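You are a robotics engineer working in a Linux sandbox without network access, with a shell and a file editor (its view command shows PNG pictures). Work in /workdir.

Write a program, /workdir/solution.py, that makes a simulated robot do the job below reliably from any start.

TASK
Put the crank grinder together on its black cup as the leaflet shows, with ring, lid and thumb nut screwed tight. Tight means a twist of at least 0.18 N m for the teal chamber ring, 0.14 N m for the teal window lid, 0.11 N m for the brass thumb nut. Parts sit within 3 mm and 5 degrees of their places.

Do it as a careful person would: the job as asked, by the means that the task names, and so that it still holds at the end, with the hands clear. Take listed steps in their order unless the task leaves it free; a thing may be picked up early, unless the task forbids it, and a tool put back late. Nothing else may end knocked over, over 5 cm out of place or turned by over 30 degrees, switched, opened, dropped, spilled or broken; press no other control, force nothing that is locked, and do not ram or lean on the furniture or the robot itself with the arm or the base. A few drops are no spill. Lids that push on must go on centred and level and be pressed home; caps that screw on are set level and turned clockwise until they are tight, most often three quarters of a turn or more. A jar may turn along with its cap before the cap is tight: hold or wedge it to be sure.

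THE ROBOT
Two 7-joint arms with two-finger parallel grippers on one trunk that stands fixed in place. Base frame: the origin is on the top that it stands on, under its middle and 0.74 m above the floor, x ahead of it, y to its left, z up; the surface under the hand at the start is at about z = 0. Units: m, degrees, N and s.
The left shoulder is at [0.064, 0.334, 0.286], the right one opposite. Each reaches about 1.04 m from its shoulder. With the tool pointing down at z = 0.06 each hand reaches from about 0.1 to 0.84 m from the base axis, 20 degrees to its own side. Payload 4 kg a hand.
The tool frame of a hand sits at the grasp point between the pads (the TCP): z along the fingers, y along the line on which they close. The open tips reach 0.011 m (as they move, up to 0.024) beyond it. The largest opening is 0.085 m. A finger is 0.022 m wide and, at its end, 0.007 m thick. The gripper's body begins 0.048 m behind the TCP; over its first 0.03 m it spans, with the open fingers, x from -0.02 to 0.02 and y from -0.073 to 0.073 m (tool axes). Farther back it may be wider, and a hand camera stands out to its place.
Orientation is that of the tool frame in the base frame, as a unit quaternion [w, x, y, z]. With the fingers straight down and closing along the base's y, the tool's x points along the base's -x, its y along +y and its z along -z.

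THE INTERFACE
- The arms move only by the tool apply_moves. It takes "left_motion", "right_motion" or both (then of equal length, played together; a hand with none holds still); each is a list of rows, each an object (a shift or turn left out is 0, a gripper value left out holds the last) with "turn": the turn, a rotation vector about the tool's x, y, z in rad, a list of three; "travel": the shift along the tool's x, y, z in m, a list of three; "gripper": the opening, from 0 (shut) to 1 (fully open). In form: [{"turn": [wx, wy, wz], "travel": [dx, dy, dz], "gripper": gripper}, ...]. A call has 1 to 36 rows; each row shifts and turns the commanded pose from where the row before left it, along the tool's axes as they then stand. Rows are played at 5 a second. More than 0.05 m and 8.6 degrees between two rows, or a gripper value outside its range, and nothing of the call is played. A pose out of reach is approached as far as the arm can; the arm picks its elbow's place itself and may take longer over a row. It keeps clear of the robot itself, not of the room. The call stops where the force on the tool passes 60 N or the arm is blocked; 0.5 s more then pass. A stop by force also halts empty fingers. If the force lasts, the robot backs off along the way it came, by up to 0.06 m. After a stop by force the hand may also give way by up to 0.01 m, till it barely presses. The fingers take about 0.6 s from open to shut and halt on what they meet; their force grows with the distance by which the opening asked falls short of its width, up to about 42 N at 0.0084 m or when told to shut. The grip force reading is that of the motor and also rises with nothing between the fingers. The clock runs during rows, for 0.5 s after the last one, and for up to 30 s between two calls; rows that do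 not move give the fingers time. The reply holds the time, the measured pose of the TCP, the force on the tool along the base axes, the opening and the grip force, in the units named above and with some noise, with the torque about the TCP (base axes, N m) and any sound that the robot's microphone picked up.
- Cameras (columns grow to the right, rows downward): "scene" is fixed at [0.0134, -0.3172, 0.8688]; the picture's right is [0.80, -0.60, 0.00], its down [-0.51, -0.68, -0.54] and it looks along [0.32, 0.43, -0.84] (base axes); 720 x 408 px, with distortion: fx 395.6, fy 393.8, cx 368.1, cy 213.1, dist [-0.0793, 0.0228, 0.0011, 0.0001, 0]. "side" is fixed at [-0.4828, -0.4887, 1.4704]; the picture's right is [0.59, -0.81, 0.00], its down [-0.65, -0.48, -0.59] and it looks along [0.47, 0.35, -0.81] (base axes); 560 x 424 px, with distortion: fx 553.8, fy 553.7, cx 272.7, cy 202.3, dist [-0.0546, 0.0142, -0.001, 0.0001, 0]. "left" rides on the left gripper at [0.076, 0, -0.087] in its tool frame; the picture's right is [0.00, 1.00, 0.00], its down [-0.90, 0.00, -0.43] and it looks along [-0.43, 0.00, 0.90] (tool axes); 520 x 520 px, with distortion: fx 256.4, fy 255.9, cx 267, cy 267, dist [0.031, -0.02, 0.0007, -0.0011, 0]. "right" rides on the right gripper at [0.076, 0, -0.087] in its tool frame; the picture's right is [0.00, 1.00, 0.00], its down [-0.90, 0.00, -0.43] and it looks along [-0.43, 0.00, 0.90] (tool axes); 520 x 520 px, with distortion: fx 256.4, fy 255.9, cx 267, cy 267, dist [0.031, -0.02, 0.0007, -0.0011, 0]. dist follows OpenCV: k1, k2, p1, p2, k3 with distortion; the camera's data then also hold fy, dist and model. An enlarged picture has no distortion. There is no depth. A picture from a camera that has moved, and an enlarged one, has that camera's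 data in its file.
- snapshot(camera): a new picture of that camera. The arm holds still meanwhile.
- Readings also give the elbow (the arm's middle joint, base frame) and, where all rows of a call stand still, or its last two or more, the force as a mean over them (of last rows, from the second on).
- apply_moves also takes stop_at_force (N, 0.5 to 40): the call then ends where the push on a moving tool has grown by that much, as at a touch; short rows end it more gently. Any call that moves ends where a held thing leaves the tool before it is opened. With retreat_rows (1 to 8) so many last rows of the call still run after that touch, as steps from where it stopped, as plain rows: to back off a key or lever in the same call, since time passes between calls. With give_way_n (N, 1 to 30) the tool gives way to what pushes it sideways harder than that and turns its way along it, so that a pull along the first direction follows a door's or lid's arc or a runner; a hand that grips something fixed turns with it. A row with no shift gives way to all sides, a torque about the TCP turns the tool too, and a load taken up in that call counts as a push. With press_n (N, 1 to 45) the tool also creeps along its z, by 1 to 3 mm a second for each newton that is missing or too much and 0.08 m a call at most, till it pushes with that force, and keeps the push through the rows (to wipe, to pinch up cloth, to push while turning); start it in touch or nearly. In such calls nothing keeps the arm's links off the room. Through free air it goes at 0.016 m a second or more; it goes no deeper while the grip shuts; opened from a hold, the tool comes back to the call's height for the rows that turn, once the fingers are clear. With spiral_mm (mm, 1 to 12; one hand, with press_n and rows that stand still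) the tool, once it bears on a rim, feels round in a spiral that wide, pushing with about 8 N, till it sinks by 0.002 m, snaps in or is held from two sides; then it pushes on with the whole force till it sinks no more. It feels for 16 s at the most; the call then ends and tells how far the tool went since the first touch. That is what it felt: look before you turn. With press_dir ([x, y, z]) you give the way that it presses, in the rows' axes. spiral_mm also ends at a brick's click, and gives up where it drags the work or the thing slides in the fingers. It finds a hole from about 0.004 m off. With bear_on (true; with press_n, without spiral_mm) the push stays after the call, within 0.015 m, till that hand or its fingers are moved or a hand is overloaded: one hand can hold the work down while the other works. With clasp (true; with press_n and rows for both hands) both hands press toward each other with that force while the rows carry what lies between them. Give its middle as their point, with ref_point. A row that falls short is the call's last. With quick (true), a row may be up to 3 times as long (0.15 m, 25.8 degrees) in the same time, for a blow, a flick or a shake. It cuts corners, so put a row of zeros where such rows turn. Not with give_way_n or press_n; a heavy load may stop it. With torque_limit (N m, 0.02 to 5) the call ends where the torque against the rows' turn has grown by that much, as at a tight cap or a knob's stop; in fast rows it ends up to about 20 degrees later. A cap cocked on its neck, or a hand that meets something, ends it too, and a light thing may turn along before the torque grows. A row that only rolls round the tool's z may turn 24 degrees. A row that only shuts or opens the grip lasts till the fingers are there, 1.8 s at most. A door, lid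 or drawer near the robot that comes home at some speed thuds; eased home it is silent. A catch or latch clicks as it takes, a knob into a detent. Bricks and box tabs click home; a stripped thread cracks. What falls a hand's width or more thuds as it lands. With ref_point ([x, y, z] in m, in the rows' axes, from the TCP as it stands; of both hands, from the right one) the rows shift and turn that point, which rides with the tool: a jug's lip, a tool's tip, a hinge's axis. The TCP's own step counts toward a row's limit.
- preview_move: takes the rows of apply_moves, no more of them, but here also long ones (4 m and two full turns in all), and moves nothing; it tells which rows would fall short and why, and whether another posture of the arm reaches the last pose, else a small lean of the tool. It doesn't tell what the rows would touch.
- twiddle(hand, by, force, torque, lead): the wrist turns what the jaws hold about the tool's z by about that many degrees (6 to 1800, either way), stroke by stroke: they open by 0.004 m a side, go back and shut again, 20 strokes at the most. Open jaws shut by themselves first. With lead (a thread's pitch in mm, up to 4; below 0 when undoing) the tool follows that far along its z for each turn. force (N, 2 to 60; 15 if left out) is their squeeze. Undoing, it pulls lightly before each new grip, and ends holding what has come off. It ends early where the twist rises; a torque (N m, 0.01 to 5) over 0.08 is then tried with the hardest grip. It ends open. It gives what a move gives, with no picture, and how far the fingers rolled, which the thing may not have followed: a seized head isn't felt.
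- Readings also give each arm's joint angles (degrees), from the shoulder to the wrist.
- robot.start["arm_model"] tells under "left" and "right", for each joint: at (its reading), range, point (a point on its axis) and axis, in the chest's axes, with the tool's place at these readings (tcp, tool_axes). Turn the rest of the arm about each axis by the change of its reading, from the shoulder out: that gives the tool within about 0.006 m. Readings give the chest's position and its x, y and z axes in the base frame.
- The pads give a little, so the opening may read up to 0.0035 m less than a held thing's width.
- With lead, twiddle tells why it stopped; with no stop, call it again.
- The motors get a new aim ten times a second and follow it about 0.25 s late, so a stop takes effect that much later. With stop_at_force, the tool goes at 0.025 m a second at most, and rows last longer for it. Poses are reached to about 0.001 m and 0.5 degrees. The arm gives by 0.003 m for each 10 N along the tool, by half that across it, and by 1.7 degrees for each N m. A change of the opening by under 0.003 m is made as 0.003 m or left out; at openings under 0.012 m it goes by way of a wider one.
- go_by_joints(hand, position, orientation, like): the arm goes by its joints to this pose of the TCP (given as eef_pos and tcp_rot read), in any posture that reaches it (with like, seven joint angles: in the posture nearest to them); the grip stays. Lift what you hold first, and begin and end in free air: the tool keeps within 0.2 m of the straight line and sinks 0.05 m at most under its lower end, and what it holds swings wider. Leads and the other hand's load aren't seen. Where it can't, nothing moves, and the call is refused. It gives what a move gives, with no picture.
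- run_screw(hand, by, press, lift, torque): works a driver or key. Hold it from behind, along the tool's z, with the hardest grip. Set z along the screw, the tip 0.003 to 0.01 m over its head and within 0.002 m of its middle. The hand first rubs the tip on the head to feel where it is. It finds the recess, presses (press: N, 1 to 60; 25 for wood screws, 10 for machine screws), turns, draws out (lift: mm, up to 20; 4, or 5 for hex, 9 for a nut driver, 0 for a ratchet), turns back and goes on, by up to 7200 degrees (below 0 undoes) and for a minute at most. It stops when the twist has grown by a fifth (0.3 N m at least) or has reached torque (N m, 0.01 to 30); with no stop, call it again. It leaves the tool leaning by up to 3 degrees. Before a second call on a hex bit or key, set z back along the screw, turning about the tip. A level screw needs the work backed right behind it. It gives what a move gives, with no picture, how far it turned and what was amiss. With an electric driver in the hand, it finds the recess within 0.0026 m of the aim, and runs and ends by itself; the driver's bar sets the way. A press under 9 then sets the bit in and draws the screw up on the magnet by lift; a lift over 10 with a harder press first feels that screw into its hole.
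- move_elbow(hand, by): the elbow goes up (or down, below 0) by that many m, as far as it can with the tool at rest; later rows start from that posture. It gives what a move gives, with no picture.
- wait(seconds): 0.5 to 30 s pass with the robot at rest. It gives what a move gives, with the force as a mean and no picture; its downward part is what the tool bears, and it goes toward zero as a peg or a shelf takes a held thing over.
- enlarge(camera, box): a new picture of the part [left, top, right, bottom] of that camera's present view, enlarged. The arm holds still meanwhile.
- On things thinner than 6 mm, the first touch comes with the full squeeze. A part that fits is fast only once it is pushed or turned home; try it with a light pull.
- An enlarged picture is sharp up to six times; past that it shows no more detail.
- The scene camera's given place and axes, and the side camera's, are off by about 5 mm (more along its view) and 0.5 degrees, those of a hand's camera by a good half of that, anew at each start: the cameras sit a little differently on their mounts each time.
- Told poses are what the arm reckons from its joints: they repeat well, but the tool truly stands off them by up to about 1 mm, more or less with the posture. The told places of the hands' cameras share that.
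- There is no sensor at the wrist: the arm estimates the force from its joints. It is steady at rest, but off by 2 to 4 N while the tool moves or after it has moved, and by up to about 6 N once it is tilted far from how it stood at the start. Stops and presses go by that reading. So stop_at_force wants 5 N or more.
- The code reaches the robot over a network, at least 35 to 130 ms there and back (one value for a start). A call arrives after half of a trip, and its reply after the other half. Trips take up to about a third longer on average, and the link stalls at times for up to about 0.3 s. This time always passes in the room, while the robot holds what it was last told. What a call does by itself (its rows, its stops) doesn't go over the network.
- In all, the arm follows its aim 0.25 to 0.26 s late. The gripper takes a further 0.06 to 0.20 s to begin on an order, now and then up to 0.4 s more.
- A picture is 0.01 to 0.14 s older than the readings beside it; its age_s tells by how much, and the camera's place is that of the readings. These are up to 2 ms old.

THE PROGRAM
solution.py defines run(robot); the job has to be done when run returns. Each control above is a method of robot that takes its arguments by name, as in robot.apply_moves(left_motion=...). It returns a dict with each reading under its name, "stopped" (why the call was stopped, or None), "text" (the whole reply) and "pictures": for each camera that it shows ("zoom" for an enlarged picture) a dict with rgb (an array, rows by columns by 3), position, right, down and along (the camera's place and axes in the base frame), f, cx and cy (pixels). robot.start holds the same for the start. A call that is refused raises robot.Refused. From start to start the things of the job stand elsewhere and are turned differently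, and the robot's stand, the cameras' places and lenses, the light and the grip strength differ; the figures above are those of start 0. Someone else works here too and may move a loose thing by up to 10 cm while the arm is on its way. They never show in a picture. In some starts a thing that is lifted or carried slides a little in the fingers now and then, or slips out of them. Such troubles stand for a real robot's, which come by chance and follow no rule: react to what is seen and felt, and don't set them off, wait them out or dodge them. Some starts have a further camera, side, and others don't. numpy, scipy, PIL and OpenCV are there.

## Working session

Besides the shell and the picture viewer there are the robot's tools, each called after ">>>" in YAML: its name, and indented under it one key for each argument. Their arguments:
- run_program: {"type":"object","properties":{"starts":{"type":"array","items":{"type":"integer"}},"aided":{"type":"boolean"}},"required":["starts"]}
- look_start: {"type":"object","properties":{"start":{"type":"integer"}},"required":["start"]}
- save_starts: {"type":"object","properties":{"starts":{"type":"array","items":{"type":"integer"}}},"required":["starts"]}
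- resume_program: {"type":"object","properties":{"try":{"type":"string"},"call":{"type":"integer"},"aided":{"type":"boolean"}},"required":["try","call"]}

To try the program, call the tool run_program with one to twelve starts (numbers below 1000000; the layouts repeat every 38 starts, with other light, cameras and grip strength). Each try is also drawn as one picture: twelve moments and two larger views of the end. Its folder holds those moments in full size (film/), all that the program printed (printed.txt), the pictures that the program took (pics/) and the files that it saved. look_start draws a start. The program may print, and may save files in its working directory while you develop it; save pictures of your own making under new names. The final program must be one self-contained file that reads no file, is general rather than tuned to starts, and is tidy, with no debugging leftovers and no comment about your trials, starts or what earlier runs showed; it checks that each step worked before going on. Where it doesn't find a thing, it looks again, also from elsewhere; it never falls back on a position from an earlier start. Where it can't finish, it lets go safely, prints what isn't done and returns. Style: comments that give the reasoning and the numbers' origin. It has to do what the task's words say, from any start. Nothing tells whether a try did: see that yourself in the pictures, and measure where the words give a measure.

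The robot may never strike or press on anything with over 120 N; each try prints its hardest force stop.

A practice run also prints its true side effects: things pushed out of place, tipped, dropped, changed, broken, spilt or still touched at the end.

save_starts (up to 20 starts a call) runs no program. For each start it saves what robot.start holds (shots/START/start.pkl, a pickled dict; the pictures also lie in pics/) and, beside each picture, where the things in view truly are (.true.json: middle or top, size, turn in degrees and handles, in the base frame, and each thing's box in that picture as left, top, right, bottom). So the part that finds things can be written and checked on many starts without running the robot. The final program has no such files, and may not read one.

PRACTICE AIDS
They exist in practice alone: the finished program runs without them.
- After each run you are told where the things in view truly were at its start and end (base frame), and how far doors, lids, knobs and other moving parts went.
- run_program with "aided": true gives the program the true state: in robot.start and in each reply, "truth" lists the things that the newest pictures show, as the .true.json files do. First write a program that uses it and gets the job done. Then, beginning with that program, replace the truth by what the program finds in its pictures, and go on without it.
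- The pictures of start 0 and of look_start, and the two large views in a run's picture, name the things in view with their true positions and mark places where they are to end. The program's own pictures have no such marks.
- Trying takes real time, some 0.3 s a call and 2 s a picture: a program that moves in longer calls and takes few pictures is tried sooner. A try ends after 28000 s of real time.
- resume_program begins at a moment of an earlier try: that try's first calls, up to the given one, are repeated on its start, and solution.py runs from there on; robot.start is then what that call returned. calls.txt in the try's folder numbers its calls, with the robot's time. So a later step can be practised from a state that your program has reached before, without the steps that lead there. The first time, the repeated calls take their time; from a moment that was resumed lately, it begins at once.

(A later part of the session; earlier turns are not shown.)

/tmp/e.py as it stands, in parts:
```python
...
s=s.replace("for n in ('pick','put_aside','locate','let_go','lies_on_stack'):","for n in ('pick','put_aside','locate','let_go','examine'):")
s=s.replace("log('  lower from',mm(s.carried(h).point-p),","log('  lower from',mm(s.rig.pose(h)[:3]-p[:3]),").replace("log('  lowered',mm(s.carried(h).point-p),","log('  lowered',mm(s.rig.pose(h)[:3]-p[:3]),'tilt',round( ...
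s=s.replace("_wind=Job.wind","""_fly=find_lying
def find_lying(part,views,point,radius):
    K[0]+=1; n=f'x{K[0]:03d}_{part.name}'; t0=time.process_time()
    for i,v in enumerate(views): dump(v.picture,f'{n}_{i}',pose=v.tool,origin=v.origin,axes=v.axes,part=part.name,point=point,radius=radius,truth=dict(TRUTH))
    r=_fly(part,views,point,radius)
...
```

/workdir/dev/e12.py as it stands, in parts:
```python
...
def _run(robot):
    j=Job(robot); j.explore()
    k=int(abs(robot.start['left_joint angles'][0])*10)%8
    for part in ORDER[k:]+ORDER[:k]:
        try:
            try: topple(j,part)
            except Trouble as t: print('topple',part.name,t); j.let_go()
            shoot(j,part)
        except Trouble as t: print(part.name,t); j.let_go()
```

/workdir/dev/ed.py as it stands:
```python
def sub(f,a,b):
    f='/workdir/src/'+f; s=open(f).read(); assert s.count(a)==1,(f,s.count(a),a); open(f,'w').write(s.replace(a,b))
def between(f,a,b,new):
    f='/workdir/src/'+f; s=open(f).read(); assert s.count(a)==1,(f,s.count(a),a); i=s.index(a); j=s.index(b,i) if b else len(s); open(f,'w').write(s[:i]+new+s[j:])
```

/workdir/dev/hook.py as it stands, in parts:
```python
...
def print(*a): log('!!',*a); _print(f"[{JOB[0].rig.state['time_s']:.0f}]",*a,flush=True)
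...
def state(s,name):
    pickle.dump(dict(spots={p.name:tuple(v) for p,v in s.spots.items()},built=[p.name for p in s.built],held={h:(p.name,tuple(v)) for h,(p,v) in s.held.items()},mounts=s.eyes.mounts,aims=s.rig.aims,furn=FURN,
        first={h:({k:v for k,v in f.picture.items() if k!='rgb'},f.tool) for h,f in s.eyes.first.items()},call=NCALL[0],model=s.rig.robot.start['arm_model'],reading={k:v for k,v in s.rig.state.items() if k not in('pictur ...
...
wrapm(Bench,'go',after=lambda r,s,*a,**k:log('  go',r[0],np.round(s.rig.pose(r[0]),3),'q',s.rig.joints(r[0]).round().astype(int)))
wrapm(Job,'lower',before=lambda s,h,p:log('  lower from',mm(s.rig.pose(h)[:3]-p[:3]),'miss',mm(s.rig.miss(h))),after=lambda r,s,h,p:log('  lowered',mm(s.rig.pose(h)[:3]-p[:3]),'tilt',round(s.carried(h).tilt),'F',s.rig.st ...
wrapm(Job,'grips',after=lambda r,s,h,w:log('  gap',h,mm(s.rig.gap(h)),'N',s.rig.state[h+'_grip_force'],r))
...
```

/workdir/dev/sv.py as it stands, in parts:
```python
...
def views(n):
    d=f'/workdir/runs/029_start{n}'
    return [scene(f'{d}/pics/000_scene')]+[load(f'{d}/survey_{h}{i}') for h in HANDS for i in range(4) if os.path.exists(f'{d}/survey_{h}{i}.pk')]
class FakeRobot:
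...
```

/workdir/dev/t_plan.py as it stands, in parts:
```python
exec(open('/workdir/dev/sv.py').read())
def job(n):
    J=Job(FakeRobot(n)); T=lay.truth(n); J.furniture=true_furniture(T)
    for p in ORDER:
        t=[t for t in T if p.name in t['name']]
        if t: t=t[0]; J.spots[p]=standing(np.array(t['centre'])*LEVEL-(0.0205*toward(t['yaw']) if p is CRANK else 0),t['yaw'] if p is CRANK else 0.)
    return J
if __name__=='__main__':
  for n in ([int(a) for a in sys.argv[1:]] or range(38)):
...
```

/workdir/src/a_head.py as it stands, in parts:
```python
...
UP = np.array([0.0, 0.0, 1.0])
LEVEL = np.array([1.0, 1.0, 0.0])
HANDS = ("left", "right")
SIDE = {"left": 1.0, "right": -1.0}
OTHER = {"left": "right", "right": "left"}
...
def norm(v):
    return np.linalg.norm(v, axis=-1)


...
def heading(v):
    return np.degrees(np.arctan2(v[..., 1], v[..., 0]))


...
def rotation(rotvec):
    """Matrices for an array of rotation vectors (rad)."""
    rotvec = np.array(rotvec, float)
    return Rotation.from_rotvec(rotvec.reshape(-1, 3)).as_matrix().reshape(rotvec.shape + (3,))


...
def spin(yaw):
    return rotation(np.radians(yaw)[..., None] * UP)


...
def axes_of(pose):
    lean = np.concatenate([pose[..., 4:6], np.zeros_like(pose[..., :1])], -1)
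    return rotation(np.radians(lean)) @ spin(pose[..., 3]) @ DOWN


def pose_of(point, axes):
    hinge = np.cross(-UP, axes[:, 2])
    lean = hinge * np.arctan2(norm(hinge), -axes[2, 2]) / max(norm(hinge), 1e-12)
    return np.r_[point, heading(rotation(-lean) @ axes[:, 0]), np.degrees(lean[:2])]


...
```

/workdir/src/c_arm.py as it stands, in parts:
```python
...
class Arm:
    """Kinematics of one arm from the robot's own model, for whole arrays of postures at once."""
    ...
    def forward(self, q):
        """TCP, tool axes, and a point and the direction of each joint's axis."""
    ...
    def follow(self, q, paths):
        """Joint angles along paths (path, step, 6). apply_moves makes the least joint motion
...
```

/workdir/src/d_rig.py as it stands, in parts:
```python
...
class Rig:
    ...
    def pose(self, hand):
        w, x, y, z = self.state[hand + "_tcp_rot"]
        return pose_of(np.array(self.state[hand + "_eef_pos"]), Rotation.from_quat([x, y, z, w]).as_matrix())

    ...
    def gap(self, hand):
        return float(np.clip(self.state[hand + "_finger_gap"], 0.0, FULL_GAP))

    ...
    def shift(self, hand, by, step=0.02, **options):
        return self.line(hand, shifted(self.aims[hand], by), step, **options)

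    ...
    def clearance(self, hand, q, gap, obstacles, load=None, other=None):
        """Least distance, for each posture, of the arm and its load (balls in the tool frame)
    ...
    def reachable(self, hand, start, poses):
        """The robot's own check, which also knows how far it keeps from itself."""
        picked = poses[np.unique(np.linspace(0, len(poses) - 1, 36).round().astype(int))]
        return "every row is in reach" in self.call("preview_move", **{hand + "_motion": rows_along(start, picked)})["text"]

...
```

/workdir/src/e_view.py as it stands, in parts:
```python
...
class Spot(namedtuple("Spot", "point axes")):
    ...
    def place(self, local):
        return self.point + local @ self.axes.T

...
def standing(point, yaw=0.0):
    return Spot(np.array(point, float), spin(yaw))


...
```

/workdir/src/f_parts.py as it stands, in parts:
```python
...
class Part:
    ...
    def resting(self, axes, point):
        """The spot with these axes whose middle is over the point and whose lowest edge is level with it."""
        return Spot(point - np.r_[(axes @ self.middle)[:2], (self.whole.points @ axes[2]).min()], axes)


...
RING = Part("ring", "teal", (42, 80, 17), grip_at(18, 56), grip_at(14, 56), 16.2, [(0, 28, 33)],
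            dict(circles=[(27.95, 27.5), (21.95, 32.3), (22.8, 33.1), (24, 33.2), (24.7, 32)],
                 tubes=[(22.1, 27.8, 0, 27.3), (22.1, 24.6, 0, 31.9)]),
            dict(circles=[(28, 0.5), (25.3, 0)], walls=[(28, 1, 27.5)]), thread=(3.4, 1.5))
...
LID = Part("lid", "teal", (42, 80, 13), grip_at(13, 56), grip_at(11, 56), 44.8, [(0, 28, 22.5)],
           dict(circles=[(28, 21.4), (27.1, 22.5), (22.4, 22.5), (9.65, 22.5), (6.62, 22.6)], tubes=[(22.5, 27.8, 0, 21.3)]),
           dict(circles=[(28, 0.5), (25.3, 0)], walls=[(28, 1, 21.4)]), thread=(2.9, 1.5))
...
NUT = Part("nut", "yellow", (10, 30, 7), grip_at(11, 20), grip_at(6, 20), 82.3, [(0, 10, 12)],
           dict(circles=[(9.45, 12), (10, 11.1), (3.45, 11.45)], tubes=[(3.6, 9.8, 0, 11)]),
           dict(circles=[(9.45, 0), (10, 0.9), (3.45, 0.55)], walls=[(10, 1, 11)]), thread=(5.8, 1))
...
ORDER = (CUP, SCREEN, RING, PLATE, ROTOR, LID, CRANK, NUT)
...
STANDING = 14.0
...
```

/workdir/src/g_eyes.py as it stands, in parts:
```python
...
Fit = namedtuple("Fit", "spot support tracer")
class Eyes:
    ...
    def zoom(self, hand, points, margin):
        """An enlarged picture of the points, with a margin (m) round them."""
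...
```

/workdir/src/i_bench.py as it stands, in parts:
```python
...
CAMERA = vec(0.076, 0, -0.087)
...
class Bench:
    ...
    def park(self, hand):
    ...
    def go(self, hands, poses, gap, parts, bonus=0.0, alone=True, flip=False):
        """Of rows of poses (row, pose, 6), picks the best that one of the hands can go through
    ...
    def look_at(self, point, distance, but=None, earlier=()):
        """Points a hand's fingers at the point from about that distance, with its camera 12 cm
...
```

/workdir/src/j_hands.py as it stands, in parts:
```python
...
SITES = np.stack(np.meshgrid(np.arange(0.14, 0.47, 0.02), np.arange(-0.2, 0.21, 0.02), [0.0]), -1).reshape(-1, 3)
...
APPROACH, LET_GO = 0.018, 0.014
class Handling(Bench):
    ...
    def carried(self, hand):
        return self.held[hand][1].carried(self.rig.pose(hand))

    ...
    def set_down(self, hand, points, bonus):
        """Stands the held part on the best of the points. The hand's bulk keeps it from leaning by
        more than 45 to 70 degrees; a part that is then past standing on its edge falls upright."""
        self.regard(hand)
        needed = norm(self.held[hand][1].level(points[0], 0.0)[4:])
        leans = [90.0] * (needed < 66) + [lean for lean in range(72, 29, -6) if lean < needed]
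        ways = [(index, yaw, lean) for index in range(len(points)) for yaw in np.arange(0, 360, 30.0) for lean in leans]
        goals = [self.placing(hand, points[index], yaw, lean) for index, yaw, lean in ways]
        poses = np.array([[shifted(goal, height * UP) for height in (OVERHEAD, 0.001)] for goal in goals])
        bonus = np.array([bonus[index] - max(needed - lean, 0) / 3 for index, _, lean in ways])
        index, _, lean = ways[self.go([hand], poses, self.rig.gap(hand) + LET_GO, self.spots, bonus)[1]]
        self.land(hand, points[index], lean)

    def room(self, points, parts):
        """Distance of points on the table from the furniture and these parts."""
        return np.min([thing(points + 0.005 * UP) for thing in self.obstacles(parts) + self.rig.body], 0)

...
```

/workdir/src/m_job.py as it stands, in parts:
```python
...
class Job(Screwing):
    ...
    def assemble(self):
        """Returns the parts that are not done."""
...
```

```bash
cd /workdir; python3 - <<'E'
import sys; sys.path.insert(0,'/workdir/dev')
from ed import *
sub('j_hands.py','leans = [90.0] * (needed < 66) + [lean for lean in range(72, 29, -6) if lean < needed]','leans = [min(needed, 72)] + [lean for lean in range(66, 29, -6) if lean < needed]')
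sub('j_hands.py','''        index, _, lean = ways[self.go([hand], poses, self.rig.gap(hand) + LET_GO, self.spots, bonus)[1]]
        self.land(hand, points[index], lean)''','''        index, _, lean = ways[self.go([hand], poses, self.rig.gap(hand) + LET_GO, self.spots, bonus)[1]]
        self.land(hand, points[index], max(lean, 30))''')
E
cat dev/sv.py | head -40; cat dev/lay.py | head -20
cat > dev/mock.py <<'E'
# kinematic mock: no physics, no pictures; catches python errors and planning dead ends
exec(open('/workdir/dev/t_plan.py').read().split("if __name__")[0])
import traceback
def mm(v): return np.round(np.array(v)*1000,1)
class Mock:
    class Refused(Exception): pass
    def __init__(s,n):
        s.start=FakeRobot(n).start; s.arms={h:Arm(s.start,h) for h in HANDS}; s.q={h:np.array(s.start[h+'_joint angles']) for h in HANDS}; s.gap={h:.085 for h in HANDS}
        s.cmd={}; s.t=0; s.J=None; s.worst=(1,''); s.short=0
        for h in HANDS: t,R,_,_=s.arms[h].forward(s.q[h]); s.cmd[h]=(t,R)
        s.start.update(s.reply())
    def reply(s):
        r=dict(stopped=None,text='every row is in reach',time_s=s.t)
        for h in HANDS:
            t,R,_,_=s.arms[h].forward(s.q[h]); x,y,z,w=Rotation.from_matrix(R).as_quat()
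            r.update({h+'_eef_pos':t.tolist(),h+'_tcp_rot':[w,x,y,z],h+'_joint angles':s.q[h].tolist(),h+'_finger_gap':s.gap[h],h+'_wrist_force':[0,0,0],h+'_torque':[0,0,0]})
        return r
    def apply_moves(s,left_motion=None,right_motion=None,**k):
        h,rows=('left',left_motion) if left_motion else ('right',right_motion); t,R=s.cmd[h]; P=[]
        assert 1<=len(rows)<=36
        for r in rows:
            tr,tu=np.array(r.get('travel',[0,0,0.])),np.array(r.get('turn',[0,0,0.]))
            assert norm(tr)<=.05 and (norm(tu)<=np.radians(8.6) or norm(tu[:2])<1e-6 and norm(tu)<np.radians(24)),(tr,tu)
            t,R=t+R@tr,R@rotation(tu); P.append(pose_of(t,R))
            if 'gripper' in r: s.gap[h]=r['gripper']*.085
        q=s.arms[h].follow(s.q[h],np.array(P)[None])[0]; ok=np.isfinite(q).all(1); lim=np.minimum(q-s.arms[h].range[:,0],s.arms[h].range[:,1]-q).min(1)
        who=[f.name for f in traceback.extract_stack() if 'src' in f.filename and f.name not in('call','play','glide','line','shift')][-3:]
        if not ok.all() or lim.min()<0: print('   SHORT',h,who,'slack',np.round(np.nanmin(lim),1),np.round(q[np.nanargmin(lim)]) if ok.any() else '')
        s.q[h]=q[ok][-1] if ok.any() else s.q[h]; s.cmd[h]=(t,R); s.t+=.2*len(rows)+.6
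        if s.J and s.J.explored and ok.any():
            c=s.J.rig.clearance(h,q[ok],s.gap[h],s.J.furniture,None,(s.q[OTHER[h]],s.gap[OTHER[h]])).min()
            if c<s.worst[0]: s.worst=(c,who)
        return s.reply()
    def preview_move(s,**k): return s.reply()
    def wait(s,seconds): s.t+=seconds; return s.reply()
    def go_by_joints(s,hand,position,orientation,like):
        w,x,y,z=orientation; R=Rotation.from_quat([x,y,z,w]).as_matrix(); p=pose_of(np.array(position),R)
        s.q[hand]=s.arms[hand].follow(np.array(like),np.array([[p,p,p]]))[0,-1]; s.cmd[hand]=(np.array(position),R); s.t+=6; s.leaps=getattr(s,'leaps',0)+1; return s.reply()
class MJob(Job):
    def __init__(s,n):
        super().__init__(Mock(n)); s.n=n; s.rig.robot.J=s; s.true=job(n); s.cy=0.
        s.eyes.fit=lambda hand,part,guesses,*a:Fit(guesses[len(guesses)//2] if len(guesses)!=1 else guesses[0],1.,None)
        s.eyes.zoom=lambda hand,*a:namedtuple('V','origin')(s.rig.pose(hand)[:3]+axes_of(s.rig.pose(hand))@CAMERA)
    def overview(s,hand): return None
    def explore(s):
        for hand in HANDS: s.rig.shift(hand,max(0.315-s.rig.pose(hand)[2],0)*UP,0.03)
        for hand in sorted(HANDS,key=lambda hand:-SIDE[hand]*s.rig.pose(hand)[1]): s.park(hand)
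        s.furniture=s.true.furniture; s.spots=dict(s.true.spots); s.explored=True
        for p in ORDER:
            if p not in s.spots: s.spots[p]=standing(SITES[s.room(SITES,s.spots).argmax()])
    def refresh(s):
        for hand in HANDS: s.park(hand)
    def locate(s,part,overviews=None,near=None):
        spot=s.spots[part]; views=[]
        if part in s.built: return
        for _ in range(3): views.append(s.eyes.zoom(s.look_at(spot.place(part.middle),0.1,earlier=views)))
    def release(s,hand):
        part,spot=s.held[hand][0],s.carried(hand); super().release(hand)
        if spot.tilt>STANDING:
            print(f'   released {part.name} at tilt {spot.tilt:.0f} lean {norm(s.rig.pose(hand)[4:]):.0f}')
            if spot.tilt>60 and part in (LID,RING,NUT): s.fall=part.resting(spin(heading(spot.axes[:,2]))@rotation([0,np.pi/2,0]),spot.place(part.middle)*LEVEL)
    def land(s,hand,*a):
        part=s.held[hand][0]; s.fall=None; super().land(hand,*a)
        if s.fall: s.spots[part]=s.fall
    def grips(s,hand,width): s.rig.robot.gap[hand]=width; s.rig.state[hand+'_finger_gap']=width; return True
    def empty(s,hand): return False
    def shaft_yaw(s,fit): return 20.
    def see_top(s,hand,part): return standing(s.site+part.seat*UP,s.cy)
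    def take_top(s,hand,part):
        f=s.eyes.fit; s.eyes.fit=lambda *a:Fit(standing(s.site+part.seat*UP),1.,None); super().take_top(hand,part); s.eyes.fit=f; return 0.
    def turn(s,hand,angle): super().turn(hand,angle); s.cy+=angle
    def wind(s,t,sweep,piece,twist):
        for f in super().wind(t,sweep,piece,twist): pass
        s.k=getattr(s,'k',0)+1; yield [1. if s.k%2==0 else 0.]
def one(n,tumble=None):
    t0=time.time(); j=MJob(n); j.explore()
    if tumble: tumble(j)
    left=j.assemble(); m=j.rig.robot
    print(n,'LEFT '+left[0].name if left else 'ok',f't {m.t:.0f} leaps {getattr(m,"leaps",0)} cpu {time.time()-t0:.0f} worst {m.worst[0]*1000:.0f} {m.worst[1]}',flush=True)
if __name__=='__main__':
    for n in [int(a) for a in sys.argv[1:]]: one(n)
E
time python3 dev/mock.py 2 21 4
```

```text
exec(open('/workdir/dev/off.py').read())
import lay
STARTS=(38,39,40,45,51,54,59,61,65,66,67,75)
def scene(f):
    p=json.load(open(f+'.json')); p['rgb']=np.ascontiguousarray(cv2.imread(f+'.png')[:,:,::-1]); return View(p)
def views(n):
    d=f'/workdir/runs/029_start{n}'
    return [scene(f'{d}/pics/000_scene')]+[load(f'{d}/survey_{h}{i}') for h in HANDS for i in range(4) if os.path.exists(f'{d}/survey_{h}{i}.pk')]
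class FakeRobot:
    def __init__(s,n): s.start=pickle.load(open(f'/workdir/shots/{n%38}/start.pkl','rb'))
def limbs(rig,joints,but=None):
    out=[]
    for h in HANDS:
        tcp,_,P,_=rig.arms[h].forward(np.array(joints[h]))
        out+=[rod(rig.arms[h].shoulder,P[3],0.05),rod(P[3],P[5],0.045)]+[rod(P[5],tcp,0.06)]*(h!=but)
    return out
def overviews(n):
    rig=Rig(FakeRobot(n)); O=[]
    for i,V in enumerate(views(n)):
        J=V.picture.get('joints') or {h:rig.joints(h) for h in HANDS}
        O.append(Overview(V,limbs(rig,J,None if i==0 else HANDS[(i-1)//4])))
    return rig,O
import json,glob,numpy as np,cv2
def truth(i):
    T={}
    for f in sorted(glob.glob(f'/workdir/shots/{i}/pics/*.true.json')):
        d=json.load(open(f)); d=d['things'] if isinstance(d,dict) and 'things' in d else d
        for t in d:
            k=t['name']+(('L' if t['centre'][1]>0 else 'R') if 'carton' in t['name'] else '')
            T[k]=t
    return list(T.values())
if __name__=='__main__':
    im=np.full((900,1100,3),255,np.uint8); P=lambda p:(int(550-p[1]*650),int(700-p[0]*650))
    col={'cup':(0,0,0),'screen':(0,200,255),'ring':(150,150,0),'plate':(0,0,255),'rotor':(200,0,150),'lid':(200,200,0),'crank':(128,128,128),'nut':(0,120,200)}
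    for i in range(38):
        T=truth(i); s=''
        for t in T:
            n=t['name'].split()[-1]; c=t['centre']
            if n in col: cv2.circle(im,P(c),5,col[n],-1)
            else:
                a=np.radians(t['yaw']); u=np.array([np.cos(a),np.sin(a)])*t['size'][0]/2; v=np.array([-np.sin(a),np.cos(a)])*t['size'][1]/2; c2=np.array(c[:2])
                cv2.polylines(im,[np.array([P(c2+x*u+y*v) for x,y in((1,1),(1,-1),(-1,-1),(-1,1))])],True,(0,160,0) if n=='leaflet' else (60,120,200),1)
At the ring: no arm finds a clear way there.
At the ring: no arm finds a clear way there.
At the ring: no arm finds a clear way there.
At the ring: no arm finds a clear way there.
At the ring: no arm finds a clear way there.
At the ring: no arm finds a clear way there.
2 LEFT ring t 374 leaps 7 cpu 6 worst 10 ['fetch', 'pick', 'set_gap']
21 ok t 790 leaps 13 cpu 9 worst -0 ['mount', 'tighten', 'set_gap']
4 ok t 658 leaps 8 cpu 4 worst -0 ['mount', 'tighten', 'set_gap']
real	0m20.830s
user	0m20.077s
sys	0m0.135s
```

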